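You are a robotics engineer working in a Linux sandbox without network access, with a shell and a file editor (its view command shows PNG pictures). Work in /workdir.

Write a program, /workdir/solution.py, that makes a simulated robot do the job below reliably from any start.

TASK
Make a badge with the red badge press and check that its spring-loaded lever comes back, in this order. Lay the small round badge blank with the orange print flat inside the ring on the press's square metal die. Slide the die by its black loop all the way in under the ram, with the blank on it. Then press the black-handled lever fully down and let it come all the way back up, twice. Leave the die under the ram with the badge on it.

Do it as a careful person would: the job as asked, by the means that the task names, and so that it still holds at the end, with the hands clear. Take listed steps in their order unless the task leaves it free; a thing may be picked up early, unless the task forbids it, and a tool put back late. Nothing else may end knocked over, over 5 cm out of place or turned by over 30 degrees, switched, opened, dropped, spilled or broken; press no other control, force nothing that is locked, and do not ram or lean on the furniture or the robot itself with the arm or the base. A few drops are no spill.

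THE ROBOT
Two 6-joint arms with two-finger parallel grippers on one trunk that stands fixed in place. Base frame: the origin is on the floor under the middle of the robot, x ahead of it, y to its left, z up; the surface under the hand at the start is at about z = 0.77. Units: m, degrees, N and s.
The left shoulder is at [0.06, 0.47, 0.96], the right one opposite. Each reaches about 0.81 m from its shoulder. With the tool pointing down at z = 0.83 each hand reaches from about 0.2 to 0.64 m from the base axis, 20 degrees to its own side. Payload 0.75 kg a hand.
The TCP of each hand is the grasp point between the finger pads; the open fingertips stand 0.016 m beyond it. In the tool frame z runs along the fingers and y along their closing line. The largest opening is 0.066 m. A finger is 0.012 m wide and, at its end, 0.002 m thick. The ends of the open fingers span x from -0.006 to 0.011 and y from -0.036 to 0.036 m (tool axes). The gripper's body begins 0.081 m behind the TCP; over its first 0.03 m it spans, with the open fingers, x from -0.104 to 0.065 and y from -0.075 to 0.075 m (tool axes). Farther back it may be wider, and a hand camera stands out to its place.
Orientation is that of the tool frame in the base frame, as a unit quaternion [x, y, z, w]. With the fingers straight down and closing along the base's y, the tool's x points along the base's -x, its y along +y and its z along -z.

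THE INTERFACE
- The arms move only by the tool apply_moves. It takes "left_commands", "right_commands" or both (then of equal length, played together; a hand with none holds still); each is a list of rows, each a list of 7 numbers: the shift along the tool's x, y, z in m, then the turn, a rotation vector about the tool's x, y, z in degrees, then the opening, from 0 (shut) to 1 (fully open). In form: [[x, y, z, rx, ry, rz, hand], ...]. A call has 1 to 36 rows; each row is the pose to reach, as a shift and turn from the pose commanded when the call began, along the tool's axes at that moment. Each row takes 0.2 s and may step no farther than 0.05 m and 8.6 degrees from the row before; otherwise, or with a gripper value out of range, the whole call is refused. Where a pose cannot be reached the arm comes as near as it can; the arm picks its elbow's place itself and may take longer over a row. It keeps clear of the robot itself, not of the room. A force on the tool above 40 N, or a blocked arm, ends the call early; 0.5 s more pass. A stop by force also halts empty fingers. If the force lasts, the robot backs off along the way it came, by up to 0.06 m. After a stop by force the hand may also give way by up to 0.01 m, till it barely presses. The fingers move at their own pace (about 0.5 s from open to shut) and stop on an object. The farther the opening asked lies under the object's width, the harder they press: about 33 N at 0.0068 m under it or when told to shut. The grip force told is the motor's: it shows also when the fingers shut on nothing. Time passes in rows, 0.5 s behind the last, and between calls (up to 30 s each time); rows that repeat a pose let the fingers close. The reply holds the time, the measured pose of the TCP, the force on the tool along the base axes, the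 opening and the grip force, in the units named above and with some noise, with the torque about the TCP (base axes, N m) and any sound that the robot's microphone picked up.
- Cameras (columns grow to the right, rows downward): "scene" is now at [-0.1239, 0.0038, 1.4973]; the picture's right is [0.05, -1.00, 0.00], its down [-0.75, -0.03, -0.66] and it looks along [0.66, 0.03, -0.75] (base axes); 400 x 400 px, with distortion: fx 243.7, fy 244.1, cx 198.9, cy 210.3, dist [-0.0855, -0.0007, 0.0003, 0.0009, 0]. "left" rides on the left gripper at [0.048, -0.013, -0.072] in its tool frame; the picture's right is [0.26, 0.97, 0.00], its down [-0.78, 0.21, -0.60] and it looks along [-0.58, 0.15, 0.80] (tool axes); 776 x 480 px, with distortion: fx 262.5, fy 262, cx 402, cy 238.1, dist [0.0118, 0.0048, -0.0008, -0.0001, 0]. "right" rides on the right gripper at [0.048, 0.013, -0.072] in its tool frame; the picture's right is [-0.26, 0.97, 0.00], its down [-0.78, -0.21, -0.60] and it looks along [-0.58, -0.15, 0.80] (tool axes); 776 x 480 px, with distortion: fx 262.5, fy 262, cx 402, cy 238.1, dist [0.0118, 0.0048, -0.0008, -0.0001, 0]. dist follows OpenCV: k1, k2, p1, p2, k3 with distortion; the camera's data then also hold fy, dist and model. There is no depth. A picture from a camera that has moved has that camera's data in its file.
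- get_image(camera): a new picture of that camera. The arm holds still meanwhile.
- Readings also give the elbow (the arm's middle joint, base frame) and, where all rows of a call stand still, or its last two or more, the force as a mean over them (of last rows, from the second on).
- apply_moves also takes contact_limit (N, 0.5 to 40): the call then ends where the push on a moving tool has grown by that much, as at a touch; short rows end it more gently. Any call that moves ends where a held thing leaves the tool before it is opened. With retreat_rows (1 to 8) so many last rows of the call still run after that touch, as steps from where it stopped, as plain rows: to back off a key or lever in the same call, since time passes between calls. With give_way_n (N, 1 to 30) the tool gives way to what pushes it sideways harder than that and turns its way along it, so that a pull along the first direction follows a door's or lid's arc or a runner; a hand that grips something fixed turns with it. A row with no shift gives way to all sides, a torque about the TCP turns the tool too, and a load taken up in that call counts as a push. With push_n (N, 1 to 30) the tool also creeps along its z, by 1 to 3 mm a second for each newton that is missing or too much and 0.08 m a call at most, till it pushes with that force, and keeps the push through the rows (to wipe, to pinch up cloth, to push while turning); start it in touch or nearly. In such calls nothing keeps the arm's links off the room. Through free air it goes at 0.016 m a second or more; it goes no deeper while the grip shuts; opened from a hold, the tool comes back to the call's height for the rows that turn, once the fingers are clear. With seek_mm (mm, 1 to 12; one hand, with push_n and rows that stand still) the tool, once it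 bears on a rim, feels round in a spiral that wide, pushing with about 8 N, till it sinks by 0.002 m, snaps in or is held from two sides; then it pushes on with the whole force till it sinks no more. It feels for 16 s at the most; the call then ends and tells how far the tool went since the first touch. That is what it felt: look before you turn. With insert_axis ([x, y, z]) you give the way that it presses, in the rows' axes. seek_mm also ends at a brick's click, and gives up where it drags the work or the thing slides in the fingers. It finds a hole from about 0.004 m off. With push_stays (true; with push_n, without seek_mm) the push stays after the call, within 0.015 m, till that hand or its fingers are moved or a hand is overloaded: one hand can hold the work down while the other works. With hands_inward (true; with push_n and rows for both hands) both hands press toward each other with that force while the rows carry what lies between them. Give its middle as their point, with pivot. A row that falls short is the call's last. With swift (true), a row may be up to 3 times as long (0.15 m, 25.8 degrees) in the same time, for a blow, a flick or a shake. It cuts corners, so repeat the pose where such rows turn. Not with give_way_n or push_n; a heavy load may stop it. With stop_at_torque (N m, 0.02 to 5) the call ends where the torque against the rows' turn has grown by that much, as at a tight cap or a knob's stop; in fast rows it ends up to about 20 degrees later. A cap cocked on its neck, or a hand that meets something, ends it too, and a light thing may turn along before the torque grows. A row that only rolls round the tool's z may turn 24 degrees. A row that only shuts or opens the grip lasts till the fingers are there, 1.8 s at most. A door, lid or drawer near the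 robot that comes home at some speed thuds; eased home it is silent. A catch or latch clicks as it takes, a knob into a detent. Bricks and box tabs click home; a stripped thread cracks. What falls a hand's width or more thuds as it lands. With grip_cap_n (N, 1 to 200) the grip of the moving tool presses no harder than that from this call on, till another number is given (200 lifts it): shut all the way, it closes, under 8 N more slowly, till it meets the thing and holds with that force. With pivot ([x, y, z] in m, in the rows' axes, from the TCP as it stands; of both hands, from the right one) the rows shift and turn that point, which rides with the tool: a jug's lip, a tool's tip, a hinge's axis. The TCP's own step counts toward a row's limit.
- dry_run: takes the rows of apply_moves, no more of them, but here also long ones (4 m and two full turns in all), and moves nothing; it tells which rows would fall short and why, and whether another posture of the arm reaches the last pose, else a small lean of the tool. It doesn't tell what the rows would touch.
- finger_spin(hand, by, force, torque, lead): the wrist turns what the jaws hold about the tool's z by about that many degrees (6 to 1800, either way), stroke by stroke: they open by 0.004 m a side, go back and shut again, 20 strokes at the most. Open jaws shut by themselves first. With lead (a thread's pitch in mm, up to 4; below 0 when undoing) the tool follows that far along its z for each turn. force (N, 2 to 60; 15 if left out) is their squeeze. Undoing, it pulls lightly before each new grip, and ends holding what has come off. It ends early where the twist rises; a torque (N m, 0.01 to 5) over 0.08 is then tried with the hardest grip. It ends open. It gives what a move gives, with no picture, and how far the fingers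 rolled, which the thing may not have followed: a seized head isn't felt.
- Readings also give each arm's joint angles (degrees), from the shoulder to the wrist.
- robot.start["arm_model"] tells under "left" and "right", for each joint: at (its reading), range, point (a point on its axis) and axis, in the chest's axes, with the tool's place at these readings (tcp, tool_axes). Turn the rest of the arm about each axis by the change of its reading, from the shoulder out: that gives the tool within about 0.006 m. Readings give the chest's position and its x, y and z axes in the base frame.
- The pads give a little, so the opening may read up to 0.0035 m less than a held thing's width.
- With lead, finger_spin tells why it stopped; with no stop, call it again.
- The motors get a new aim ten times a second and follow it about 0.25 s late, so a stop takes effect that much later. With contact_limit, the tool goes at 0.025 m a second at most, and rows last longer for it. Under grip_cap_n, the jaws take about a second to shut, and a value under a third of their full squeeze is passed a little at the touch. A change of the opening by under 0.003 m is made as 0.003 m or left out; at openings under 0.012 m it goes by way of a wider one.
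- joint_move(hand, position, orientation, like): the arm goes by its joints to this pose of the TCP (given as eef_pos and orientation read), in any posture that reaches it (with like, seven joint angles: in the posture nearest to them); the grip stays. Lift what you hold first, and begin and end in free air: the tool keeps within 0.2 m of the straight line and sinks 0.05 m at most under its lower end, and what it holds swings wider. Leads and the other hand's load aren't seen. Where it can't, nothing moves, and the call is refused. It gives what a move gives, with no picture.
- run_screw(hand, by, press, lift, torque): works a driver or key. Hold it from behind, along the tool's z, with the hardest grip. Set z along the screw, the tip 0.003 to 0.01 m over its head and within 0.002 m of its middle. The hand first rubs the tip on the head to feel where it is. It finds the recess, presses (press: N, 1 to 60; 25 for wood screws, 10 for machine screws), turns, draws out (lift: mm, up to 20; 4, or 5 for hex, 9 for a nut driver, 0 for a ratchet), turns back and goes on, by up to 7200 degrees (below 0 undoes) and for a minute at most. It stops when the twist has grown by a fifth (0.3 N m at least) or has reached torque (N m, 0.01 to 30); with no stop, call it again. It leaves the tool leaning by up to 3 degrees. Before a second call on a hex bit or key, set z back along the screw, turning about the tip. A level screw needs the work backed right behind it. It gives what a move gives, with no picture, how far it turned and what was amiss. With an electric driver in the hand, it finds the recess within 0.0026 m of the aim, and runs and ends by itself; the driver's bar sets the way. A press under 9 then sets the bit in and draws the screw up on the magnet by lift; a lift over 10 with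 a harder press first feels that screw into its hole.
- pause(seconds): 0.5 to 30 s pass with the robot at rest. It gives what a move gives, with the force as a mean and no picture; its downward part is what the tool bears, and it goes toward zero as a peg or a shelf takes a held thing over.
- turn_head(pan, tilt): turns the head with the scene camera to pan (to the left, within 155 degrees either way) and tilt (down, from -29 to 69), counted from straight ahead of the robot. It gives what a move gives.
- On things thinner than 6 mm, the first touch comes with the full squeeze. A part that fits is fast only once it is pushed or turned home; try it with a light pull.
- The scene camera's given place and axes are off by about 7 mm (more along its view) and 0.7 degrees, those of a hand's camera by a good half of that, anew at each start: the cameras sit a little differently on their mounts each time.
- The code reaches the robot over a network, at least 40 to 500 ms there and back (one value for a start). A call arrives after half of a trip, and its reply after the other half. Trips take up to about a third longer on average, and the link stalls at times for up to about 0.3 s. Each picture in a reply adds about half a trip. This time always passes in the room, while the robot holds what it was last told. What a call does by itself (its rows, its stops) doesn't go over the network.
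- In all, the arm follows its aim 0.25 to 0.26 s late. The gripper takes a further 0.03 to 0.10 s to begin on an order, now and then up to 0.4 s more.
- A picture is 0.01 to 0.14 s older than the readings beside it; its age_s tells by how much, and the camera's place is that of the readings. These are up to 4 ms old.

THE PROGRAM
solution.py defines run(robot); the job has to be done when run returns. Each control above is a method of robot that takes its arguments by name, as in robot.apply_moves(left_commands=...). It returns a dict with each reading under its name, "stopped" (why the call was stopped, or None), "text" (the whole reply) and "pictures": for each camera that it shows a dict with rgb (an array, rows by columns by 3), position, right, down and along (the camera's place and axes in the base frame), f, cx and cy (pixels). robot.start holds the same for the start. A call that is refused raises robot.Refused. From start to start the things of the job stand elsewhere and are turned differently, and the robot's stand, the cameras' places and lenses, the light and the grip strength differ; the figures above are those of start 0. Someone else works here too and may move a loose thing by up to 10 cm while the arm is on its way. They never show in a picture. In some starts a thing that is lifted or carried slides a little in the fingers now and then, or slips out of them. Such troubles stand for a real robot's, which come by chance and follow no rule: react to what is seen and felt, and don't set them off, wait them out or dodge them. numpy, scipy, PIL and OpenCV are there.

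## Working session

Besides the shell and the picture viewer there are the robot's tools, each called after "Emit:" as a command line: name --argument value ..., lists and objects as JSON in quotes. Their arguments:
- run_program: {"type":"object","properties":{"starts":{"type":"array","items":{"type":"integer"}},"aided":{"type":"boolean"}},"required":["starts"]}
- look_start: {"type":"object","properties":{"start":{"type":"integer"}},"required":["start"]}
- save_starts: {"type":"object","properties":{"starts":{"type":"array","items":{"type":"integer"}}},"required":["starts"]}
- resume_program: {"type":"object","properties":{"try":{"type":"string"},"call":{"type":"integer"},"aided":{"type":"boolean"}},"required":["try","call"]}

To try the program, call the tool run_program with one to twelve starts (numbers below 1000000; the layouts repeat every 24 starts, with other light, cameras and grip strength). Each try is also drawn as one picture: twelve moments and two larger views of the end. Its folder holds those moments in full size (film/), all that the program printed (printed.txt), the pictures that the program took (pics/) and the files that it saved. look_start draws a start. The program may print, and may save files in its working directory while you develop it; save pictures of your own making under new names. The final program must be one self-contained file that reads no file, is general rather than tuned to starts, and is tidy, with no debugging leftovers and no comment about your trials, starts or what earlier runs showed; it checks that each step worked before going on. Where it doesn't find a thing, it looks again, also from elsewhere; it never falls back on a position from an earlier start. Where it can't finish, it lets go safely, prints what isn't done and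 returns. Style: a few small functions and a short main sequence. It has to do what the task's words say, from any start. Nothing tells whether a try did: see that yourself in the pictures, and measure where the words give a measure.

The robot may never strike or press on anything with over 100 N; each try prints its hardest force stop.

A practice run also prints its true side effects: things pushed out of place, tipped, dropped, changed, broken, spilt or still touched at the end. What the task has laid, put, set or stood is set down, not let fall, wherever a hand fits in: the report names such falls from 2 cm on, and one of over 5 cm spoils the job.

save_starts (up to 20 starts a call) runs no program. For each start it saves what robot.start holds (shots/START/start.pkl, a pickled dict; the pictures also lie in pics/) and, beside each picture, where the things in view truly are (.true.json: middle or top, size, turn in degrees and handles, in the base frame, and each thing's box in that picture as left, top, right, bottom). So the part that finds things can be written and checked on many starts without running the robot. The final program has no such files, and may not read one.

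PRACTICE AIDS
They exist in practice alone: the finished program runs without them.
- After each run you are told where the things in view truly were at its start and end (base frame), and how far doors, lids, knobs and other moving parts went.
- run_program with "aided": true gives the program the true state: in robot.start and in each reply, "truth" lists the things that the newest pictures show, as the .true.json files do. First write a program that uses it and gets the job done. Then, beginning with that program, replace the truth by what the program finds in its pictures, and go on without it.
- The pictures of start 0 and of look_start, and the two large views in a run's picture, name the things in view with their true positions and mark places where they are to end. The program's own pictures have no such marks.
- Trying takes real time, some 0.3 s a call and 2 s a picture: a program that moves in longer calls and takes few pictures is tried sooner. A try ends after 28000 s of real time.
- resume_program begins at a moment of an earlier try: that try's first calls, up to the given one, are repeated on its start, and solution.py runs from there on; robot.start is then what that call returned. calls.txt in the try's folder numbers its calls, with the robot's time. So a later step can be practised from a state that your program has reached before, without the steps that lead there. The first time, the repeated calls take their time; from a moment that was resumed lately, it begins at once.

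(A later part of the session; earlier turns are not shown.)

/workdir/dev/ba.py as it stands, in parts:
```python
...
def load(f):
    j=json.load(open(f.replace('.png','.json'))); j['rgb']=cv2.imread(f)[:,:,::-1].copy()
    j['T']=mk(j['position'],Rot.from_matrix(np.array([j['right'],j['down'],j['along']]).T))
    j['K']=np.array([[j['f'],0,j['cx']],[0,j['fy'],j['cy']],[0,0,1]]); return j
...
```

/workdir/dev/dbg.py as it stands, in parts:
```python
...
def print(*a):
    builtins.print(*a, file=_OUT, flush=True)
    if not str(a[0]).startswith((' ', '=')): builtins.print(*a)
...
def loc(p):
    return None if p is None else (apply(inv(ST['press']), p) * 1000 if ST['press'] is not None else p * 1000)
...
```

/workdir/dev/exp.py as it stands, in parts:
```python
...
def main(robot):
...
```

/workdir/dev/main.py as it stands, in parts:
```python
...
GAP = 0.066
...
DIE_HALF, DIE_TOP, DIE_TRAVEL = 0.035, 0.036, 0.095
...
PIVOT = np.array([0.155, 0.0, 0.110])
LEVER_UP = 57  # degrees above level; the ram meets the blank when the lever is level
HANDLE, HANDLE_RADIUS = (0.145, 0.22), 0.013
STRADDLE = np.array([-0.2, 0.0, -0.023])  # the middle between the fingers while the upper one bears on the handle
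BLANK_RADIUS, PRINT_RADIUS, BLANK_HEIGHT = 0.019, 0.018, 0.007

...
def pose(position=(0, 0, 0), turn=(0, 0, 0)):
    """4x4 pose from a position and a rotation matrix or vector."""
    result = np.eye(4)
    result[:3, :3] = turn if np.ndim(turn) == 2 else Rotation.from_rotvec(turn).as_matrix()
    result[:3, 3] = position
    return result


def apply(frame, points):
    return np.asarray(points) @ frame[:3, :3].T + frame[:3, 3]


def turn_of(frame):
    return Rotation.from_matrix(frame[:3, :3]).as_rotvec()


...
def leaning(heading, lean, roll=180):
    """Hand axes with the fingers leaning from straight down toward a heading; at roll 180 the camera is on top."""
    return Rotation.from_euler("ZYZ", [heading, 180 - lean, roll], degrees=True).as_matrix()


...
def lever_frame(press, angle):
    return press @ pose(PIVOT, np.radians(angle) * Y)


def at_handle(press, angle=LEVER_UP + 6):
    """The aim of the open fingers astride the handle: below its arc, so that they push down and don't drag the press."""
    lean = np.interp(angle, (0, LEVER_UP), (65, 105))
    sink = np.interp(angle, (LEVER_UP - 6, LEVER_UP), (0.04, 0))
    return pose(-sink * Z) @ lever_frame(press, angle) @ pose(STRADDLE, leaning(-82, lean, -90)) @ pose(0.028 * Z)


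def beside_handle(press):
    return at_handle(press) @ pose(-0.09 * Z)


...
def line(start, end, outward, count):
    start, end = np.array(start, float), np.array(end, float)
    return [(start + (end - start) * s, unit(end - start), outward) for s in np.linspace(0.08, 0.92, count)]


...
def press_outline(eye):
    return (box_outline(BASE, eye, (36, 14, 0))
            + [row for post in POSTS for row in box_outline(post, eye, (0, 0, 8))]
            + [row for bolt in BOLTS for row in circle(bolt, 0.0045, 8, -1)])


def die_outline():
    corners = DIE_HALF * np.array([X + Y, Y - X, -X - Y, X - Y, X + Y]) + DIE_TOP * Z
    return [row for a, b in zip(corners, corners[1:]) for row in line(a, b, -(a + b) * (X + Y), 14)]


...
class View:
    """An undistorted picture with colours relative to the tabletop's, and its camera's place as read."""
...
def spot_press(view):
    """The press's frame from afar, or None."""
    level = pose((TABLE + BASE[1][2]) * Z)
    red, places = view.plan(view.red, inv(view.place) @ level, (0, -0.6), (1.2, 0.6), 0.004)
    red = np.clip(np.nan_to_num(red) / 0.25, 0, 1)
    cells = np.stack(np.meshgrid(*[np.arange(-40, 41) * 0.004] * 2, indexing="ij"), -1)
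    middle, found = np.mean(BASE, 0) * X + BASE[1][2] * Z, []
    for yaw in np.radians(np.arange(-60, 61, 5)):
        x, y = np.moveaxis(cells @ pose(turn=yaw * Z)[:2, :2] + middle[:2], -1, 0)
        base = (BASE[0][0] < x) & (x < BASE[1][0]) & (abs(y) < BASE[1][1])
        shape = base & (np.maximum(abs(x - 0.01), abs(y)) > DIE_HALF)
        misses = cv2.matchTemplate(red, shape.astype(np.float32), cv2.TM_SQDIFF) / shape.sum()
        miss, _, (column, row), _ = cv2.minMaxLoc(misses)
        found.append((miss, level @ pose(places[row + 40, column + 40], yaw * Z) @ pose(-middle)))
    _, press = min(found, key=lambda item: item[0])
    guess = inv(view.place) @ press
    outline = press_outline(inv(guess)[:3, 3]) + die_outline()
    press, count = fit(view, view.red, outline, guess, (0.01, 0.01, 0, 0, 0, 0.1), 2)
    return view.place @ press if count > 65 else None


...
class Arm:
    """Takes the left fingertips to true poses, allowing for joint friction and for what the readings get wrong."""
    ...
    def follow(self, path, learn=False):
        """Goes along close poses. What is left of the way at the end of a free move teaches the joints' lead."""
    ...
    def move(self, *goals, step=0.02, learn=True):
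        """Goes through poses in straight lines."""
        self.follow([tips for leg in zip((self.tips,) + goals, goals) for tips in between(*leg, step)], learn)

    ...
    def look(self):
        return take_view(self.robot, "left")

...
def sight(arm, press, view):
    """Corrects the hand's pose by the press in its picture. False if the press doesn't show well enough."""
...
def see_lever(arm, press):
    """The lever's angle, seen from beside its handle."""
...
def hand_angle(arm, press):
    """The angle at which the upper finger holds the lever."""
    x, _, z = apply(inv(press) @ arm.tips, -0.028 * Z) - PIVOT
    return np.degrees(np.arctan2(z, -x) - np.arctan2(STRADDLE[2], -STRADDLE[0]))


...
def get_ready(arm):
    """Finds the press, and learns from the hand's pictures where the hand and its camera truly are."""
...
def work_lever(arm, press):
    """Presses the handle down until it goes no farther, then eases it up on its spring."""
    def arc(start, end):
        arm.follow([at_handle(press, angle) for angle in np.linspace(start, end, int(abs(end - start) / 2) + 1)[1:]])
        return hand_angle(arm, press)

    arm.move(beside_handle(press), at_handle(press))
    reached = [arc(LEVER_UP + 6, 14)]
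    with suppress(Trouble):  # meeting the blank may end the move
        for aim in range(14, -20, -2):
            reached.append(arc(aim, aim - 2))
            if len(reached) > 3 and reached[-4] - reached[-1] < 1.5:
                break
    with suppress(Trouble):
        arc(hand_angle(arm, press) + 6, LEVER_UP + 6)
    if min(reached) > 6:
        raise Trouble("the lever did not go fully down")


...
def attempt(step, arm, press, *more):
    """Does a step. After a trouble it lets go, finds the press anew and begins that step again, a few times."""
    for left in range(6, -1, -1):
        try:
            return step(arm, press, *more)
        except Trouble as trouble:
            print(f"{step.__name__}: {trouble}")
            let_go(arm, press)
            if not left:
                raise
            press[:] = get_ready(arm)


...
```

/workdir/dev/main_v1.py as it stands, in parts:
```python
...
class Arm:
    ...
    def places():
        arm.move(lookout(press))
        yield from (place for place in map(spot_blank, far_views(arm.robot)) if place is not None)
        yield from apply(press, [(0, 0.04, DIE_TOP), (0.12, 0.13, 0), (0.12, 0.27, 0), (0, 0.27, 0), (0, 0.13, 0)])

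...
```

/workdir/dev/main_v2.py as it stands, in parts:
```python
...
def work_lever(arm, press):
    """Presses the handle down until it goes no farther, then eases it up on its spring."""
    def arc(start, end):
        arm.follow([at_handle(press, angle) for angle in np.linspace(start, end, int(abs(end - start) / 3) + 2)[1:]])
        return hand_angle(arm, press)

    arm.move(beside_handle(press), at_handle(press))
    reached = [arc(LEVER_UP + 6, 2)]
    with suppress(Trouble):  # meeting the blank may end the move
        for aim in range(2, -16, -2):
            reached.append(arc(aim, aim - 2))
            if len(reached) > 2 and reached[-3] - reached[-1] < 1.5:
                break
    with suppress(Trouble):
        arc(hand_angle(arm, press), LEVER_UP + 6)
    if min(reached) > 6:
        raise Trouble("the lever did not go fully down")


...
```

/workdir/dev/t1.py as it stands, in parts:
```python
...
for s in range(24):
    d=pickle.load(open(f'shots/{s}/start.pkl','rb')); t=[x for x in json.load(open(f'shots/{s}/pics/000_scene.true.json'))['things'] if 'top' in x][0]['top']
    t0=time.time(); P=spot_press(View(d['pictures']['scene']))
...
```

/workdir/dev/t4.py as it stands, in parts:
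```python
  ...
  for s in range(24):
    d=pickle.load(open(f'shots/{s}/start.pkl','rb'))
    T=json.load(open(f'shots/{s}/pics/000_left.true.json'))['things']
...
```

View /workdir/dev/o.png

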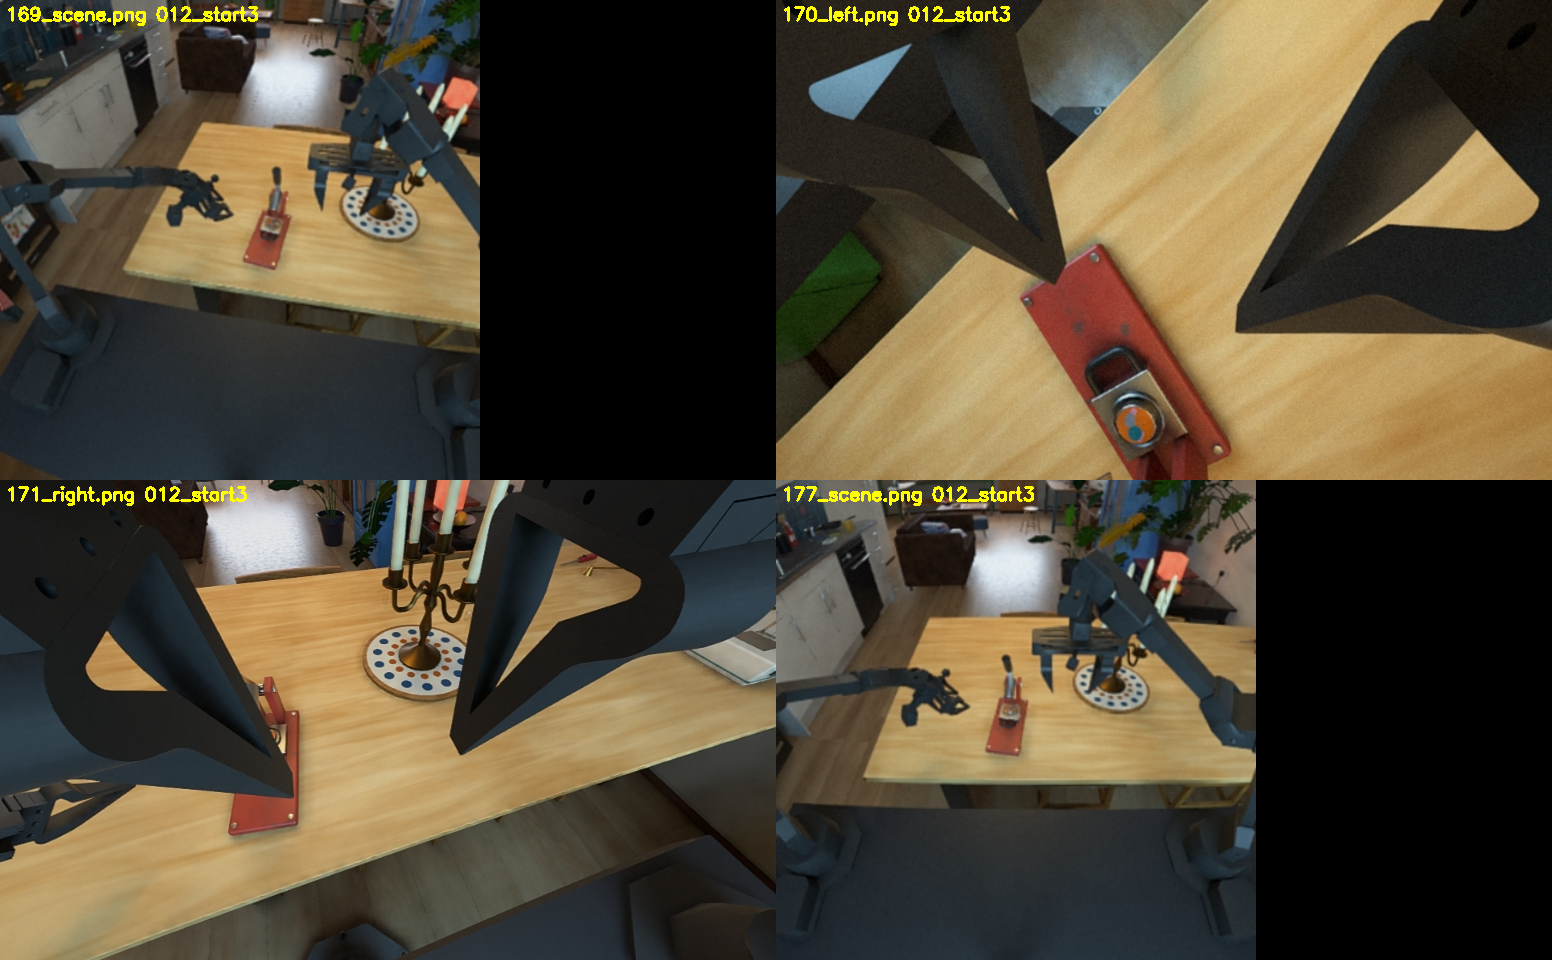

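```bash
cd /workdir && python3 - <<'EOF'
import sys; sys.path.insert(0,'dev')
from main import *
np.set_printoptions(precision=2,suppress=True)
print(leaning(-82,90,-90))
EOF
cat > dev/x_lever.py <<'EOF'

def contact(arm, press):
    x, _, z = apply(inv(press) @ arm.tips, (0, SIGN * 0.02, -0.028)) - PIVOT
    return np.degrees(np.arctan2(z, -x)), np.hypot(x, z)

SIGN = np.sign(leaning(-82, 90, -90)[2, 1])
def handle(press, angle, r, sink):
    lean = np.interp(angle, (0, LEVER_UP), (65, 105))
    sink = np.interp(angle, (LEVER_UP - 6, LEVER_UP), (sink, 0))
    return (pose(-sink * Z) @ lever_frame(press, angle) @ pose(-r * X, leaning(-82, lean, -90))
            @ pose((0, -SIGN * 0.02, 0.03 + HANDLE_RADIUS * np.radians(lean - 90))))

def stroke(arm, press, r, sink, adapt):
    print('== variant', r, sink, adapt)
    def arc(start, end):
        nonlocal r
        path = [handle(press, angle, r, sink) for angle in np.linspace(start, end, int(abs(end - start) / 2) + 1)[1:]]
        arm.follow(path)
        a, now = contact(arm, press)
        print(f'  cmd {end} {loc(path[-1][:3, 3])} contact {a:.1f} {now * 1000:.0f}')
        if adapt and end == 37: r = now
        return a
    arm.move(beside_handle(press), handle(press, 63, r, sink))
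    low = 2 + round(sink * 150) * 2
    reached = [arc(63, 37), arc(37, low)]
    with suppress(Trouble):
        for aim in range(low, -20, -2):
            reached.append(arc(aim, aim - 2))
            if len(reached) > 3 and reached[-3] - reached[-1] < 1.5:
                break
    arc(aim - 2, 63)

def run(robot):
    arm = Arm(robot)
    _send = Arm.send
    def send(self, aims, **o):
        for i in range(0, len(aims), 4): _send(self, aims[i:i + 4], **o)
    press = get_ready(arm)
    for v in (0.2, 0, False), (0.2, 0, True):
        see_lever(arm, press)
        Arm.send = send
        stroke(arm, press, *v)
        Arm.send = _send
EOF
cat dev/main.py dev/dbg.py dev/x_lever.py > solution.py
```

```text
[[-0.99  0.    0.14]
 [-0.14 -0.   -0.99]
 [-0.   -1.    0.  ]]
```

Emit:
resume_program --try "010_start3" --call 57 --aided true

```text
start 3: the program ran to its end; ended at 214 s after 72 calls; force stops 0; side effects: none; picture: runs/013_start3/film.png
truly, at the start (base frame, m): badge blank middle [0.594, 0.197, 0.774], turned -30.0 degrees; badge die top [0.47, 0.0, 0.806], turned -90.0 degrees; badge die middle [0.464, 0.0, 0.798], slid to 0.0 (shut 0.0, open 0.095); badge press lever middle [0.559, 0.0, 0.955], turned to -0.0 degrees (shut 0.0, open 60.0)
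truly, at the end (base frame, m): badge blank middle [0.56, 0.003, 0.811], turned -55.0 degrees; badge die top [0.56, 0.003, 0.806], turned -92.0 degrees; badge die middle [0.554, 0.003, 0.798], slid to 0.0936 (shut 0.0, open 0.095); badge press lever middle [0.555, 0.003, 0.955], turned to -0.0 degrees (shut 0.0, open 60.0); badge press middle [0.521, 0.004, 0.832], turned -92.0 degrees; taper candle middle [0.715, -0.293, 1.103], turned 90.0 degrees; taper candle middle [0.633, -0.404, 1.103], turned 90.0 degrees; taper candle middle [0.73, -0.39, 1.148], turned 90.0 degrees; candelabra middle [0.73, -0.39, 0.925], turned 90.0 degrees
truly, parts that move: badge die slides from 0 (shut) to 95 (open) mm: 0 at the start, 0 to 95 on the way, 93.6 at the end; badge press lever turns from 0 (shut) to 60 (open) degrees: -0 at the start, -0 to 56 on the way, -0 at the end
```

```bash
cd /workdir && awk '/== variant/{f=1} /== get_ready/{f=0} f' runs/013_start3/debug.txt | sed -e 's/gap 66.0 //' -e 's/blank.*tilt.//' | cut -c1-130
```

```text
== variant 0.2 0 False
   t 125 tips [ 30.9  44.6 275.3] F [-14.  10.   2.] TRUE die [565.   0.] 0.0 slid 95.0 lever -0.0 0 
   t 128 tips [ 51.9 -20.4 277. ] F [-15.  13.   2.] TRUE die [565.   0.] 0.0 slid 95.0 lever -0.0 0 
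   t 129 tips [ 57.7 -36.2 276.8] F [-16.  14.   1.] TRUE die [565.   0.] 0.0 slid 95.0 lever -0.0 0 
   t 131 tips [ 36.7 -35.6 258.5] F [ 19. -15.  -5.] TRUE die [565.   0.] 0.0 slid 95.0 lever -0.0 0 
   t 133 tips [ 20.4 -29.1 244.4] F [ 22. -15.  -4.] TRUE die [565.   0.] 0.0 slid 95.0 lever 6.2 0 
   t 134 tips [  7.2 -24.1 227.1] F [11. -1.  8.] TRUE die [565.   0.] 0.0 slid 95.0 lever 12.5 0 
   t 135 tips [  4.5 -22.9 222.9] F [12. -1.  9.] TRUE die [565.   0.] 0.0 slid 95.0 lever 14.1 0 
  cmd 37 [-13.1 -30.3 212.2] contact 42.4 193
   t 137 tips [ -8.5 -19.7 200.5] F [ 9.  2. 12.] TRUE die [565.   0.] 0.0 slid 95.0 lever 21.7 0 
   t 138 tips [-20.7 -17.1 173.1] F [ 8.  4. 12.] TRUE die [565.   0.] 0.0 slid 95.0 lever 30.7 0 
   t 140 tips [-28. -17. 147.] F [ 8. -0. 13.] TRUE die [565.   0.] 0.0 slid 95.0 lever 38.6 0 
   t 141 tips [-30.9 -15.6 121.3] F [12. -5. 14.] TRUE die [565.   0.] 0.0 slid 95.0 lever 46.1 0 
   t 142 tips [-30.9 -15.5 115.6] F [ 9. -2. 14.] TRUE die [565.   0.] 0.0 slid 95.0 lever 47.9 0 
  cmd 2 [-43.8 -14.4  88.7] contact 10.4 191
   t 143 tips [-31.  -15.  108.9] F [ 6. -0. 16.] TRUE die [565.   0.] 0.0 slid 95.0 lever 49.8 0 
  cmd 0 [-43.1 -13.5  81.6] contact 8.5 191
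   t 144 tips [-30.9 -17.2 102.9] F [ 9. -3. 16.] TRUE die [565.   0.] 0.0 slid 95.0 lever 51.6 0 
  cmd -2 [-42.  -13.5  74.7] contact 6.6 191
   t 145 tips [-30.5 -18.2  97.2] F [ 7. -2. 16.] TRUE die [565.   0.] 0.0 slid 95.0 lever 53.4 0 
  cmd -4 [-40.6 -13.5  67.8] contact 4.8 191
   t 146 tips [-29.4 -19.1  91.7] F [ 2. -2. 20.] TRUE die [565.   0.] 0.0 slid 95.0 lever 55.2 1 
  cmd -6 [-39.1 -13.5  61. ] contact 3.1 191
   t 147 tips [-28.3 -21.7  90.4] F [ 2.  1. 22.] TRUE die [565.   0.] 0.0 slid 95.0 lever 55.7 1 
  cmd -8 [-37.2 -13.5  54.3] contact 2.6 191
   t 148 tips [-26.7 -23.9  91.1] F [ 2. -1. 26.] TRUE die [565.   0.] 0.0 slid 95.0 lever 56.0 1 
  cmd -10 [-35.2 -13.5  47.6] contact 2.6 190
   t 151 tips [-30.5 -21.6 108.6] F [-1.  2.  8.] TRUE die [564.   0.] 0.0 slid 94.1 lever 49.4 0 
   t 152 tips [-34.1 -21.7 131.8] F [ 6. -9.  2.] TRUE die [563.   1.] -1.0 slid 94.1 lever 42.2 0 
   t 154 tips [-34.8 -24.2 155. ] F [ 5. -8.  2.] TRUE die [562.   2.] -1.0 slid 94.1 lever 35.6 0 
   t 155 tips [-30.8 -25.9 181.7] F [ 3. -6.  2.] TRUE die [562.   2.] -1.0 slid 94.1 lever 28.5 0 
   t 157 tips [-21.1 -29.8 207.2] F [ 3. -6.  1.] TRUE die [562.   2.] -1.0 slid 94.1 lever 21.0 0 
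   t 158 tips [ -5.9 -31.6 231. ] F [ 3. -5. -1.] TRUE die [562.   2.] -1.0 slid 94.1 lever 13.6 0 
   t 160 tips [ 17.1 -32.9 255.9] F [ 0.  2. -2.] TRUE die [562.   2.] -1.0 slid 94.1 lever 4.5 0 
   t 161 tips [ 33.6 -35.  271.7] F [-7.  7. -4.] TRUE die [562.   2.] -1.0 slid 94.1 lever -0.0 0 
   t 164 tips [ 57.2 -37.3 277.8] F [-16.  12.   1.] TRUE die [562.   2.] -1.0 slid 94.1 lever -0.0 0 
  cmd 63 [ 57.1 -37.1 278.7] contact 63.4 199
   t 165 tips [ 58.3 -37.2 278.6] F [-9.  7.  2.] TRUE die [562.   2.] -1.0 slid 94.1 lever -0.0 0 
   t 171 tips [ -5.3  50.2 337.9] F [14. -8. -4.] TRUE die [562.   2.] -1.0 slid 94.1 lever -0.0 0 
 look #7 left
  sight [84, 84, 84, 86, 84, 85, 86] True jump [ 7.2 -3.8 -0.8] tips [  1.7  46.1 337.1] turn [-3.7  5.3  9.3]
  see_lever [84, 84, 84, 86, 84, 85, 86] 59.0
== variant 0.2 0 True
   t 174 tips [ 27.4  59.3 279. ] F [-13.   6.   3.] TRUE die [562.   2.] -1.0 slid 94.1 lever -0.0 0 
   t 177 tips [ 46.   -5.3 277.3] F [-15.  11.   2.] TRUE die [562.   2.] -1.0 slid 94.1 lever -0.0 0 
   t 179 tips [ 56.7 -36.6 277. ] F [-15.  14.   2.] TRUE die [562.   2.] -1.0 slid 94.1 lever -0.0 0 
   t 181 tips [ 38.3 -34.  261.8] F [ 20. -16.  -4.] TRUE die [562.   2.] -1.0 slid 94.1 lever 0.0 0 
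   t 182 tips [ 23.7 -28.1 247.6] F [ 21. -13.  -3.] TRUE die [562.   2.] -1.0 slid 94.1 lever 5.7 0 
   t 184 tips [  7.3 -22.6 228.1] F [10. -2.  8.] TRUE die [562.   2.] -1.0 slid 94.1 lever 13.2 0 
   t 185 tips [  4.  -22.  223.8] F [8. 0. 8.] TRUE die [562.   2.] -1.0 slid 94.1 lever 14.7 0 
  cmd 37 [-13.1 -30.3 212.2] contact 42.4 194
   t 187 tips [ -7.7 -20.7 199.9] F [ 8.  2. 12.] TRUE die [562.   2.] -1.0 slid 94.1 lever 22.3 0 
   t 188 tips [-18. -19. 173.] F [ 9.  1. 13.] TRUE die [562.   2.] -1.0 slid 94.1 lever 30.6 0 
   t 190 tips [-24.3 -17.5 144.2] F [ 8.  0. 13.] TRUE die [562.   2.] -1.0 slid 94.1 lever 39.1 0 
   t 191 tips [-25.9 -16.4 118.1] F [10. -3. 14.] TRUE die [562.   2.] -1.0 slid 94.1 lever 46.6 0 
   t 192 tips [-25.6 -15.8 113.7] F [12. -5. 16.] TRUE die [562.   2.] -1.0 slid 94.1 lever 48.1 0 
  cmd 2 [-38.  -14.4  88.5] contact 10.1 185
   t 193 tips [-25.6 -16.4 107.1] F [ 8. -1. 16.] TRUE die [562.   2.] -1.0 slid 94.1 lever 49.8 0 
  cmd 0 [-37.2 -13.5  81.6] contact 8.2 185
   t 194 tips [-25.3 -17.9 101.6] F [ 9. -3. 16.] TRUE die [562.   2.] -1.0 slid 94.1 lever 51.6 0 
  cmd -2 [-36.1 -13.5  74.9] contact 6.4 185
   t 195 tips [-24.8 -18.3  95.3] F [ 5. -1. 16.] TRUE die [562.   2.] -1.0 slid 94.1 lever 53.8 0 
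  cmd -4 [-34.8 -13.5  68.3] contact 4.4 185
   t 196 tips [-23.8 -19.3  91.2] F [ 4. -3. 19.] TRUE die [562.   2.] -1.0 slid 94.1 lever 55.2 1 
  cmd -6 [-33.2 -13.5  61.7] contact 3.1 185
   t 197 tips [-22.3 -21.7  90.3] F [ 4. -3. 22.] TRUE die [562.   2.] -1.0 slid 94.2 lever 55.7 1 
  cmd -8 [-31.4 -13.5  55.1] contact 2.7 185
   t 198 tips [-21.  -22.7  90.4] F [-2.  2. 27.] TRUE die [562.   2.] -1.0 slid 94.3 lever 56.0 0 
  cmd -10 [-29.4 -13.5  48.6] contact 2.6 184
   t 201 tips [-23.9 -21.2 110.2] F [ 2. -6.  6.] TRUE die [561.   2.] -1.0 slid 93.6 lever 48.9 0 
   t 202 tips [-26.5 -22.8 134. ] F [ 4. -8.  4.] TRUE die [560.   2.] -1.0 slid 93.6 lever 41.4 0 
   t 204 tips [-28.4 -24.9 155.9] F [ 5. -8.  3.] TRUE die [560.   3.] -2.0 slid 93.6 lever 35.3 0 
   t 205 tips [-24.5 -27.5 180.3] F [ 5. -6.  2.] TRUE die [560.   3.] -2.0 slid 93.6 lever 28.6 0 
   t 207 tips [-15.9 -30.1 204.8] F [ 3. -7. -1.] TRUE die [560.   3.] -2.0 slid 93.6 lever 21.5 0 
   t 208 tips [ -0.9 -31.4 229.4] F [ 3. -4. -2.] TRUE die [560.   3.] -2.0 slid 93.6 lever 13.8 0 
   t 210 tips [ 19.6 -32.7 251.2] F [ 3. -1. -2.] TRUE die [560.   3.] -2.0 slid 93.6 lever 5.8 0 
   t 211 tips [ 38.  -35.  268.9] F [-7.  7. -3.] TRUE die [560.   3.] -2.0 slid 93.6 lever -0.0 0 
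   t 214 tips [ 61.  -37.6 274.4] F [-17.  12.   2.] TRUE die [560.   3.] -2.0 slid 93.6 lever -0.0 0 
  cmd 63 [ 59.7 -37.1 273.5] contact 63.8 194
```

```bash
cd /workdir && python3 - <<'EOF'
s=open('dev/main.py').read()
def rep(a,b):
    global s
    assert s.count(a)==1,(s.count(a),a)
    s=s.replace(a,b)
rep('''STRADDLE = np.array([-0.2, 0.0, -0.023])  # the middle between the fingers while the upper one bears on the handle
''','''ASTRIDE = np.array([0.0, GAP / 2 - HANDLE_RADIUS, 0.03])  # from the handle's axis to the fingers' ends, tool axes
''')
i=s.index('def at_handle('); j=s.index('def beside_handle(')
s=s[:i]+'''def at_handle(press, angle=LEVER_UP + 6):
    """The open fingers astride the handle. The upper one bears on it and rolls, so as not to drag the press."""
    lean = np.interp(angle, (0, LEVER_UP), (65, 105))
    rolled = HANDLE_RADIUS * np.radians(lean - 90)
    return lever_frame(press, angle) @ pose(-0.2 * X, leaning(-82, lean, -90)) @ pose(ASTRIDE + rolled * Z)


'''+s[j:]
rep('''    x, _, z = apply(inv(press) @ arm.tips, -0.028 * Z) - PIVOT
    return np.degrees(np.arctan2(z, -x) - np.arctan2(STRADDLE[2], -STRADDLE[0]))''','''    x, _, z = apply(inv(press) @ arm.tips, -ASTRIDE) - PIVOT
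    return np.degrees(np.arctan2(z, -x))''')
rep('arc(LEVER_UP + 6, 14)','arc(LEVER_UP + 6, 2)')
rep('range(14, -20, -2)','range(2, -26, -2)')
rep('if len(reached) > 3 and reached[-4] - reached[-1] < 1.5:','if len(reached) > 2 and reached[-3] - reached[-1] < 1.5:')
rep('arc(hand_angle(arm, press) + 6, LEVER_UP + 6)','arc(hand_angle(arm, press) - 4, LEVER_UP + 6)')
rep('arch' if False else "return at_handle(press) @ pose(-0.09 * Z)","return at_handle(press) @ pose(-0.095 * Z)")
# die in either end position from afar
rep('''def die_outline():
    corners = DIE_HALF * np.array([X + Y, Y - X, -X - Y, X - Y, X + Y]) + DIE_TOP * Z
    return [row for a, b in zip(corners, corners[1:]) for row in line(a, b, -(a + b) * (X + Y), 14)]
''','''def die_outline(slid=0.0):
    corners, middle = DIE_HALF * np.array([X + Y, Y - X, -X - Y, X - Y, X + Y]), slid * X + DIE_TOP * Z
    return [row for a, b in zip(corners, corners[1:]) for row in line(middle + a, middle + b, -a - b, 14)]
''')
rep('''    for yaw in np.radians(np.arange(-60, 61, 5)):''','''    for yaw, slid in itertools.product(np.radians(np.arange(-60, 61, 5)), (0, DIE_TRAVEL)):''')
rep('''abs(x - 0.01), abs(y))''','''abs(x - slid - 0.01), abs(y))''')
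rep('''found.append((miss, level @ pose(places[row + 40, column + 40], yaw * Z) @ pose(-middle)))
    _, press = min(found, key=lambda item: item[0])''','''found.append((miss, slid, level @ pose(places[row + 40, column + 40], yaw * Z) @ pose(-middle)))
    _, slid, press = min(found, key=lambda item: item[0])''')
rep('''press_outline(inv(guess)[:3, 3]) + die_outline()''','''press_outline(inv(guess)[:3, 3]) + die_outline(slid)''')
rep('''            press[:] = get_ready(arm)
''','''            if not sight(arm, press, arm.look()):
                press[:] = get_ready(arm)
''')
rep('''finds the press anew and begins''','''looks for the press again and begins''')
open('dev/main.py','w').write(s)
EOF
cat > dev/t9.py <<'EOF'
import sys,pickle,json,glob; sys.path.insert(0,'dev')
src=open('dev/main.py').read().replace("return view.place @ press if count > 65 else None","return view.place @ press,slid,count")
exec(src); np.set_printoptions(precision=0,suppress=True,linewidth=200)
for s in sorted(int(p.split('/')[1]) for p in glob.glob('shots/*/start.pkl')):
    d=pickle.load(open(f'shots/{s}/start.pkl','rb'))
    T=json.load(open(f'shots/{s}/pics/000_scene.true.json'))['things']
    b=np.array([t for t in T if 'top' in t][0]['top']); o=f'{s:2d}'
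    for c in ('scene','left','right'):
        q,m,n=spot_press(View(d['pictures'][c]))
        o+=f' | {c} slid {m:.2f} n {n:3.0f} err {(q[:2,3]-b[:2])*1000} {np.degrees(turn_of(q)[2]):.1f}'
    print(o)
for f in sorted(glob.glob('runs/012_start3/pics/*.png')):
    p=json.load(open(f[:-3]+'json')); p['rgb']=cv2.imread(f)[...,::-1]
    q,m,n=spot_press(View(p)); print(f[-14:],m,round(n),q[:2,3]*1000,np.degrees(turn_of(q)[2]).round())
EOF
python3 dev/t9.py
```

```text
 0 | scene slid 0.00 n 184 err [-14.  11.] 0.2 | left slid 0.00 n   1 err [386. 364.] 0.3 | right slid 0.00 n  56 err [58. -1.] -4.9
 1 | scene slid 0.00 n 187 err [-19.  -6.] 0.8 | left slid 0.00 n   3 err [ 485. -440.] -35.3 | right slid 0.00 n  34 err [-42.  -2.] -1.6
 2 | scene slid 0.00 n 185 err [7. 6.] 0.3 | left slid 0.00 n 101 err [ -9. -15.] 3.1 | right slid 0.00 n   9 err [523. 198.] 37.7
 3 | scene slid 0.00 n 168 err [-0.  3.] -0.4 | left slid 0.00 n  83 err [21. 20.] -1.9 | right slid 0.00 n  95 err [-14.  18.] 3.0
 4 | scene slid 0.00 n 172 err [ 9. -7.] 0.1 | left slid 0.00 n  91 err [5. 1.] 2.1 | right slid 0.00 n  98 err [  2. -24.] -2.0
 5 | scene slid 0.00 n 185 err [ 2. -1.] 0.6 | left slid 0.10 n   7 err [178.  31.] -2.6 | right slid 0.00 n  22 err [ -9. -71.] -1.1
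 6 | scene slid 0.00 n 186 err [5. 3.] 0.3 | left slid 0.00 n 128 err [ 1. 14.] 1.4 | right slid 0.00 n   9 err [451. 204.] 37.5
 7 | scene slid 0.00 n 163 err [10. -3.] -0.6 | left slid 0.00 n  88 err [19. 19.] 1.5 | right slid 0.00 n 126 err [14.  0.] 1.4
 8 | scene slid 0.00 n 188 err [ 22. -10.] -0.3 | left slid 0.00 n   3 err [429. 388.] 0.3 | right slid 0.00 n 109 err [ -0. -14.] 1.9
 9 | scene slid 0.00 n 176 err [-10.   8.] -0.4 | left slid 0.00 n   0 err [397.  60.] -15.0 | right slid 0.00 n  20 err [-69. -54.] 0.5
10 | scene slid 0.00 n 178 err [-16.   1.] -0.7 | left slid 0.00 n  95 err [-2. 13.] 1.9 | right slid 0.00 n 105 err [ 35. -30.] -2.5
11 | scene slid 0.00 n 170 err [-1. 14.] 0.2 | left slid 0.00 n 118 err [ 3. 19.] 3.2 | right slid 0.00 n 111 err [ 19. -26.] -1.5
12 | scene slid 0.00 n 190 err [-8.  7.] 0.0 | left slid 0.00 n  99 err [ 3. 19.] 0.9 | right slid 0.00 n  28 err [-58. -25.] -3.9
13 | scene slid 0.00 n 187 err [ 7. -8.] -0.4 | left slid 0.00 n 120 err [6. 1.] 3.6 | right slid 0.10 n  26 err [-16. -87.] -0.7
14 | scene slid 0.00 n 183 err [10. -2.] 0.3 | left slid 0.00 n   2 err [ 518. -384.] -31.6 | right slid 0.00 n 102 err [-8.  9.] 4.0
15 | scene slid 0.00 n 184 err [-1. -2.] -0.2 | left slid 0.00 n  82 err [-10.  40.] 5.2 | right slid 0.00 n   8 err [-64.  17.] -0.8
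16 | scene slid 0.00 n 175 err [-7.  2.] 0.3 | left slid 0.00 n   0 err [326.  39.] -20.0 | right slid 0.00 n  68 err [  5. -22.] 3.0
17 | scene slid 0.00 n 175 err [11. -4.] -0.3 | left slid 0.10 n   6 err [142. -16.] 1.8 | right slid 0.00 n  85 err [-7.  7.] 0.7
18 | scene slid 0.00 n 188 err [21. 15.] 0.0 | left slid 0.00 n   1 err [ 519. -379.] -32.8 | right slid 0.00 n   2 err [387.  77.] 43.3
19 | scene slid 0.00 n 168 err [13. -5.] -0.6 | left slid 0.00 n  67 err [ 25. -20.] -1.4 | right slid 0.00 n   2 err [473. 190.] 36.4
20 | scene slid 0.00 n 185 err [-9. -1.] 0.8 | left slid 0.10 n  11 err [176.  11.] 5.6 | right slid 0.00 n  20 err [-78.  -6.] 4.0
21 | scene slid 0.00 n 188 err [ 5. 19.] 0.1 | left slid 0.00 n  78 err [ 31. -17.] 2.1 | right slid 0.00 n  74 err [ 2. 38.] 0.3
22 | scene slid 0.00 n 173 err [-16.  -1.] -0.5 | left slid 0.00 n   2 err [456. 416.] 0.4 | right slid 0.00 n  21 err [-111.  -55.] 1.5
23 | scene slid 0.00 n 187 err [-1.  5.] 0.1 | left slid 0.10 n   2 err [ 518. -442.] -34.4 | right slid 0.00 n  20 err [-66. -20.] -1.2
/075_scene.png 0.095 172 [470.   3.] -0.0
s/076_left.png 0.095 13 [458.  18.] -10.0
/077_right.png 0.095 94 [456.  17.] 3.0
s/081_left.png 0.095 31 [447.  31.] -9.0
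s/084_left.png 0.095 46 [442.  12.] -8.0
s/086_left.png 0.095 31 [460.  11.] -9.0
s/091_left.png 0.095 69 [466.   1.] -7.0
/125_scene.png 0.095 173 [464.  13.] -3.0
s/126_left.png 0.095 36 [446.  29.] -11.0
/127_right.png 0.095 94 [450.  26.] 0.0
s/131_left.png 0.095 37 [445.  31.] -11.0
s/136_left.png 0.095 68 [461.  16.] -9.0
/169_scene.png 0.095 169 [460.  30.] -8.0
s/170_left.png 0.095 37 [445.  48.] -16.0
/171_right.png 0 23 [454.  34.] -17.0
/173_scene.png 0.095 162 [457.  28.] -8.0
/175_scene.png 0.095 148 [467.  34.] -8.0
/177_scene.png 0.095 170 [461.  32.] -8.0
```

```bash
cd /workdir && cat > dev/x_flip.py <<'EOF'

_pick = pick_up; FIRST = [True]
def pick_up(*a):
    r = _pick(*a)
    if FIRST: FIRST.pop(); return False
    return r
_slide = slide_die
def slide_die(*a): raise Robot_done()
class Robot_done(BaseException): pass
_run2 = run
def run(robot):
    try: _run2(robot)
    except Robot_done: pass
EOF
cat dev/main.py dev/dbg.py dev/x_flip.py > solution.py
```

```text
(no output)
```

Emit:
run_program --starts '[4,5,6]' --aided true

```text
start 4: the program ran to its end; ended at 259 s after 103 calls; force stops 0; side effects: badge press die was not taken as far as it goes; picture: runs/014_start4/film.png
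truly, at the start (base frame, m): badge blank middle [0.585, 0.172, 0.774], turned 147.0 degrees; badge die top [0.47, 0.05, 0.806], turned -90.0 degrees; badge die middle [0.464, 0.05, 0.798], slid to 0.0 (shut 0.0, open 0.095); badge press lever middle [0.559, 0.05, 0.955], turned to -0.0 degrees (shut 0.0, open 60.0)
truly, at the end (base frame, m): badge blank middle [0.469, 0.051, 0.811], turned 125.0 degrees; badge die top [0.47, 0.05, 0.806], turned -90.0 degrees; badge die middle [0.464, 0.05, 0.798], slid to 0.0 (shut 0.0, open 0.095); badge press lever middle [0.559, 0.05, 0.955], turned to -0.0 degrees (shut 0.0, open 60.0); badge press middle [0.525, 0.05, 0.832], turned -90.0 degrees
truly, parts that move: badge die slides from 0 (shut) to 95 (open) mm: 0 at the start, 0 to 0 on the way, 0 at the end; badge press lever turns from 0 (shut) to 60 (open) degrees: -0 at the start, -0 to -0 on the way, -0 at the end
lay_blank: the blank had to be turned over first
lay_blank: the blank had to be turned over first
lay_blank: the arm was stopped (stopped in row 5 (left hand): the held thing left the tool; the commanded pose is now the measured one)

start 5: the program ran to its end; ended at 269 s after 114 calls; force stops 0; side effects: badge press die was not taken as far as it goes; badge doesn't lie flat; picture: runs/014_start5/film.png
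truly, at the start (base frame, m): badge blank middle [0.581, 0.231, 0.774], turned 12.0 degrees; badge die top [0.47, 0.05, 0.806], turned -90.0 degrees; badge die middle [0.464, 0.05, 0.798], slid to 0.0 (shut 0.0, open 0.095); badge press lever middle [0.559, 0.05, 0.955], turned to -0.0 degrees (shut 0.0, open 60.0); taper candle middle [0.633, -0.355, 1.103], turned 90.0 degrees; taper candle middle [0.73, -0.34, 1.148], turned 90.0 degrees
truly, at the end (base frame, m): badge die top [0.47, 0.05, 0.806], turned -90.0 degrees; badge die middle [0.464, 0.05, 0.798], slid to 0.0 (shut 0.0, open 0.095); badge press lever middle [0.559, 0.05, 0.955], turned to -0.0 degrees (shut 0.0, open 60.0); badge press middle [0.525, 0.05, 0.832], turned -90.0 degrees; taper candle middle [0.633, -0.355, 1.103], turned 90.0 degrees; taper candle middle [0.73, -0.34, 1.148], turned 90.0 degrees
truly, parts that move: badge die slides from 0 (shut) to 95 (open) mm: 0 at the start, 0 to 0 on the way, 0 at the end; badge press lever turns from 0 (shut) to 60 (open) degrees: -0 at the start, -0 to -0 on the way, -0 at the end
lay_blank: the blank had to be turned over first
lay_blank: the blank's print was not seen at the die
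lay_blank: the blank's print was not seen at the die
lay_blank: the blank's print was not seen at the die
lay_blank: the blank's print was not seen at the die
lay_blank: the blank's print was not seen at the die
lay_blank: the blank's print was not seen at the die
Gave up, as the blank's print was not seen at the die. Not done: lay the blank in the ring; slide the die in; work the lever once; work it a second time; check the die and take the hand away.

start 6: the program ran to its end; ended at 310 s after 146 calls; force stops 0; side effects: badge press die was not taken as far as it goes; picture: runs/014_start6/film.png
truly, at the start (base frame, m): badge blank middle [0.604, 0.241, 0.774], turned 3.0 degrees; badge die top [0.52, 0.0, 0.806], turned -90.0 degrees; badge die middle [0.514, 0.0, 0.798], slid to 0.0 (shut 0.0, open 0.095); badge press lever middle [0.609, 0.0, 0.955], turned to -0.0 degrees (shut 0.0, open 60.0); taper candle middle [0.683, -0.405, 1.103], turned 90.0 degrees
truly, at the end (base frame, m): badge blank middle [0.518, 0.0, 0.811], turned -32.0 degrees; badge die top [0.52, 0.0, 0.806], turned -90.0 degrees; badge die middle [0.514, 0.0, 0.798], slid to 0.0 (shut 0.0, open 0.095); badge press lever middle [0.609, 0.0, 0.955], turned to -0.0 degrees (shut 0.0, open 60.0); badge press middle [0.575, 0.0, 0.832], turned -90.0 degrees; taper candle middle [0.683, -0.405, 1.103], turned 90.0 degrees
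truly, parts that move: badge die slides from 0 (shut) to 95 (open) mm: 0 at the start, 0 to 0 on the way, 0 at the end; badge press lever turns from 0 (shut) to 60 (open) degrees: -0 at the start, -0 to -0 on the way, -0 at the end
lay_blank: the blank had to be turned over first
lay_blank: the blank had to be turned over first
lay_blank: the die was not seen
lay_blank: the die was not seen
```

```bash
cd /workdir && sed -e 's/F \[[^]]*\]//' -e 's/TRUE die \[[^]]*\] [-0-9.]* slid/T/' -e 's/lever -0.0//' -e 's/\[\([0-9]*, \)\{6\}/[../' runs/014_start5/debug.txt | cut -c1-150 | sed -n 1,125p
```

```text
   t 0 tips [ 282.7  210.3 1149.8] gap 66.1  T 0.0  blank [111. 181.   4.] tilt 0 
== get_ready
 look #0 scene
  spot_press [183] (array([472.2,  49.1, 770. ]), array([-0. , -0. ,  0.6]))
   t 3 tips [ -1.5 148.3 189.1] gap 66.1  T 0.0  blank [111. 181.   4.] tilt 0 
   t 4 tips [ -1.4 149.4 188.3] gap 66.1  T 0.0  blank [111. 181.   4.] tilt 0 
   t 5 tips [  1.  151.  189.8] gap 66.1  T 0.0  blank [111. 181.   4.] tilt 0 
 look #1 left
  calibrate [68, 68, 68] [ 48.5 -11.7 -85.7]
  sight [..96] True jump [-5.2 -4.5 -5.9] tips [ -4.2 146.6 183.9] turn [ 4.8 -3.1 -6.5]
== find_blank
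   t 6 tips [ -4.2 146.8 184. ] gap 66.1  T 0.0  blank [111. 181.   4.] tilt 0 
   t 8 tips [  0.5 150.6 190.7] gap 66.1  T 0.0  blank [111. 181.   4.] tilt 0 
 look #2 left
  sight [..91] True jump [ 0.  -0.7  1.1] tips [  0.6 149.8 191.8] turn [ 5.2 -2.9 -6.7]
  see_disc [21, 22, 21] (array([109.4, 181.7,  13.8]), True)
  look_for_blank [..91, 21, 22, 21] (array([109.4, 181.7,  13.8]), True)
   t 14 tips [112.1 180.5  83.6] gap 66.1  T 0.0  blank [111. 181.   4.] tilt 0 
 look #3 left
  sight [..48] True jump [ 0.7 -8.4 -1.8] tips [112.8 172.2  81.7] turn [ 4.8 -2.1 -7.5]
  see_disc [31, 28, 28] (array([112.4, 179.6,   3.9]), True)
  look_for_blank [..48, 31, 28, 28] (array([112.4, 179.6,   3.9]), True)
== pick_up
   t 16 tips [116.  172.9  82.6] gap 56.0  T 0.0  blank [111. 181.   4.] tilt 0 
   t 20 tips [116.  179.5  21.9] gap 56.0  T 0.0  blank [111. 181.   4.] tilt 0 
   t 20 tips [116.3 177.9  21.5] gap 56.0  T 0.0  blank [111. 181.   4.] tilt 0 
 look #4 left
  sight [..0] False jump [0. 0. 0.] tips [116.3 177.9  21.5] turn [ 4.8 -2.1 -7.5]
  see_disc [33, 33] (array([113.2, 184.6,   2. ]), True)
  look_for_blank [..0, 33, 33] (array([113.2, 184.6,   2. ]), True)
   t 22 tips [117.6 181.5  18.2] gap 56.0  T 0.0  blank [111. 181.   4.] tilt 0 
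   t 23 tips [116.8 181.8  17.3] gap 56.0  T 0.0  blank [111. 181.   4.] tilt 0 
   t 25 tips [117.5 182.    1.4] gap 56.0  T 0.0  blank [111. 181.   4.] tilt 0 
   t 28 tips [118.  180.7   1.3] gap 36.5  T 0.0  blank [110. 180.   4.] tilt 0 
== turn_over
   t 29 tips [116.  181.8   8.2] gap 36.5  T 0.0  blank [108. 182.  10.] tilt 1 
   t 34 tips [ 59.7 199.6  12.2] gap 36.5  T 0.0  blank [ 53. 197.  16.] tilt 1 
   t 42 tips [ 59.9 200.8  39.1] gap 36.5  T 0.0  blank [ 58. 206.  41.] tilt 56 
   t 49 tips [ 60.5 198.4  45.8] gap 36.5  T 0.0  blank [ 51. 194.  54.] tilt 100 
   t 52 tips [ 59.6 199.4  45.9] gap 36.5  T 0.0  blank [ 47. 194.  55.] tilt 112 
   t 53 tips [ 58.8 200.2  44.5] gap 55.4  T 0.0  blank [ 40. 217.  19.] tilt 91 
   t 61 tips [ 59.8 200.7  99.9] gap 55.4  T 0.0  blank [ 40. 217.  19.] tilt 91 
   t 68 tips [ 58.7 200.1 128.8] gap 55.4  T 0.0  blank [ 40. 217.  19.] tilt 91 
lay_blank: the blank had to be turned over first
== let_go
   t 69 tips [ 58.8 200.  129.5] gap 66.1  T 0.0  blank [ 40. 217.  19.] tilt 91 
   t 77 tips [  1.8 154.9 191.5] gap 66.1  T 0.0  blank [ 40. 217.  19.] tilt 91 
   t 78 tips [ -0.7 151.7 191.9] gap 66.1  T 0.0  blank [ 40. 217.  19.] tilt 91 
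 look #5 left
  sight [..97] True jump [0.4 7.4 2.1] tips [ -0.2 159.1 194. ] turn [ 5.2 -2.7 -6.9]
== find_blank
   t 79 tips [ -0.4 159.1 193.9] gap 66.1  T 0.0  blank [ 40. 217.  19.] tilt 91 
   t 80 tips [ -2.1 150.6 188.7] gap 66.1  T 0.0  blank [ 40. 217.  19.] tilt 91 
 look #6 left
  sight [..92] True jump [-0.7  0.5 -0.2] tips [ -2.7 151.1 188.6] turn [ 5.1 -2.8 -6.7]
  look_for_blank [..92] (None, False)
   t 85 tips [ -2.3 289.1 193.3] gap 66.1  T 0.0  blank [ 40. 217.  19.] tilt 91 
 look #7 left
  sight [..81] True jump [-1.3 -2.4  1.3] tips [ -3.6 286.8 194.7] turn [ 6.  -1.3 -6.7]
  look_for_blank [..81] (None, False)
   t 94 tips [-20.3  40.8 107.9] gap 66.1  T 0.0  blank [ 40. 217.  19.] tilt 91 
 look #8 left
  sight [..92] True jump [-2.2 -4.4  0.1] tips [-22.5  36.4 107.9] turn [ 3.8 -3.7 -7.8]
  see_disc [25] (array([-6.3, 15. , 80.6]), False)
  see_disc [18] (array([-6.7, 15.8, 80.3]), False)
  look_for_blank [..92, 25, 18] (array([-6.7, 15.8, 80.3]), False)
   t 98 tips [ -5.2  13.3 148.3] gap 66.1  T 0.0  blank [ 40. 217.  19.] tilt 91 
 look #9 left
  sight [..92] True jump [ 3.4  4.9 -1.1] tips [ -1.8  18.1 147.1] turn [ 4.7 -4.1 -6.7]
  see_disc [25] (array([-0.9,  8.9, 89.6]), False)
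  see_disc [22] (array([-1. ,  8.5, 83.7]), False)
  look_for_blank [..92, 25, 22] (array([-1. ,  8.5, 83.7]), False)
== lies_in_ring
   t 102 tips [-0.8 -0.  79.5] gap 66.1  T 0.0  blank [ 40. 217.  19.] tilt 91 
 look #10 left
  sight [..75] True jump [-2.8 -2.9  0.9] tips [-3.7 -2.9 80.3] turn [ 3.9 -3.7 -7.5]
  see_die [..75, 33] [-0.2  0.2  0.3]
  see_disc [25, 25] (array([-0.9,  5. , 75.8]), False)
lay_blank: the blank's print was not seen at the die
== let_go
   t 103 tips [-4.  -4.  79.9] gap 66.1  T 0.0  blank [ 40. 217.  19.] tilt 91 
   t 109 tips [  0.8 150.  190.1] gap 66.1  T 0.0  blank [ 40. 217.  19.] tilt 91 
 look #11 left
  sight [..91] True jump [ 3.1  6.  -1.7] tips [  4.  155.9 188.4] turn [ 5.  -2.7 -6.6]
== find_blank
   t 110 tips [  3.7 156.3 188.3] gap 66.1  T 0.0  blank [ 40. 217.  19.] tilt 91 
   t 112 tips [  0.8 149.8 190.9] gap 66.1  T 0.0  blank [ 40. 217.  19.] tilt 91 
 look #12 left
  sight [..92] True jump [-0.9 -1.6  1. ] tips [ -0.1 148.2 191.9] turn [ 5.2 -3.  -6.6]
  look_for_blank [..92] (None, False)
   t 116 tips [  0.1 288.6 192.2] gap 66.1  T 0.0  blank [ 40. 217.  19.] tilt 91 
 look #13 left
  sight [..81] True jump [-0.7 -2.   1.2] tips [ -0.6 286.6 193.5] turn [ 6.1 -1.3 -6.7]
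  look_for_blank [..81] (None, False)
   t 125 tips [-18.3  41.2 109.6] gap 66.1  T 0.0  blank [ 40. 217.  19.] tilt 91 
 look #14 left
  sight [..93] True jump [-2.1 -4.4 -0.3] tips [-20.4  36.8 109.3] turn [ 3.9 -3.6 -7.7]
  see_disc [25] (array([-5.9, 15. , 80.9]), False)
  see_disc [25] (array([-6.4, 15.8, 81. ]), False)
  look_for_blank [..93, 25, 25] (array([-6.4, 15.8, 81. ]), False)
   t 129 tips [ -6.1  13.6 150.3] gap 66.1  T 0.0  blank [ 40. 217.  19.] tilt 91 
 look #15 left
  sight [..92] True jump [ 3.3  4.9 -1.2] tips [ -2.8  18.5 149.1] turn [ 4.7 -4.  -6.8]
  see_disc [25] (array([-1.1,  9.1, 90.2]), False)
  see_disc [24] (array([-1.2,  7.8, 83.8]), False)
  look_for_blank [..92, 25, 24] (array([-1.2,  7.8, 83.8]), False)
== lies_in_ring
   t 133 tips [ 0.   0.4 79.5] gap 66.1  T 0.0  blank [ 40. 217.  19.] tilt 91 
 look #16 left
  sight [..74] True jump [-2.5 -2.8  0.9] tips [-2.6 -2.4 80.5] turn [ 3.9 -3.7 -7.5]
  see_die [..74, 32] [-0.3  0.2  0.3]
  see_disc [26, 26] (array([-0.7,  5.2, 75.8]), False)
lay_blank: the blank's print was not seen at the die
== let_go
   t 135 tips [-2.2 -2.8 80.7] gap 66.1  T 0.0  blank [ 40. 217.  19.] tilt 91 
   t 140 tips [ -0.2 150.4 189.1] gap 66.1  T 0.0  blank [ 40. 217.  19.] tilt 91 
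 look #17 left
  sight [..92] True jump [ 3.   5.4 -1.1] tips [  2.8 155.7 188. ] turn [ 5.1 -2.8 -6.6]
== find_blank
   t 142 tips [  2.8 156.9 187.6] gap 66.1  T 0.0  blank [ 40. 217.  19.] tilt 91 
   t 143 tips [  0.7 150.1 189.1] gap 66.1  T 0.0  blank [ 40. 217.  19.] tilt 91 
 look #18 left
  sight [..92] True jump [-1.3 -1.1  0.4] tips [ -0.6 149.  189.5] turn [ 5.2 -3.  -6.7]
  look_for_blank [..92] (None, False)
   t 148 tips [  0.1 290.4 192.9] gap 66.1  T 0.0  blank [ 40. 217.  19.] tilt 91 
```

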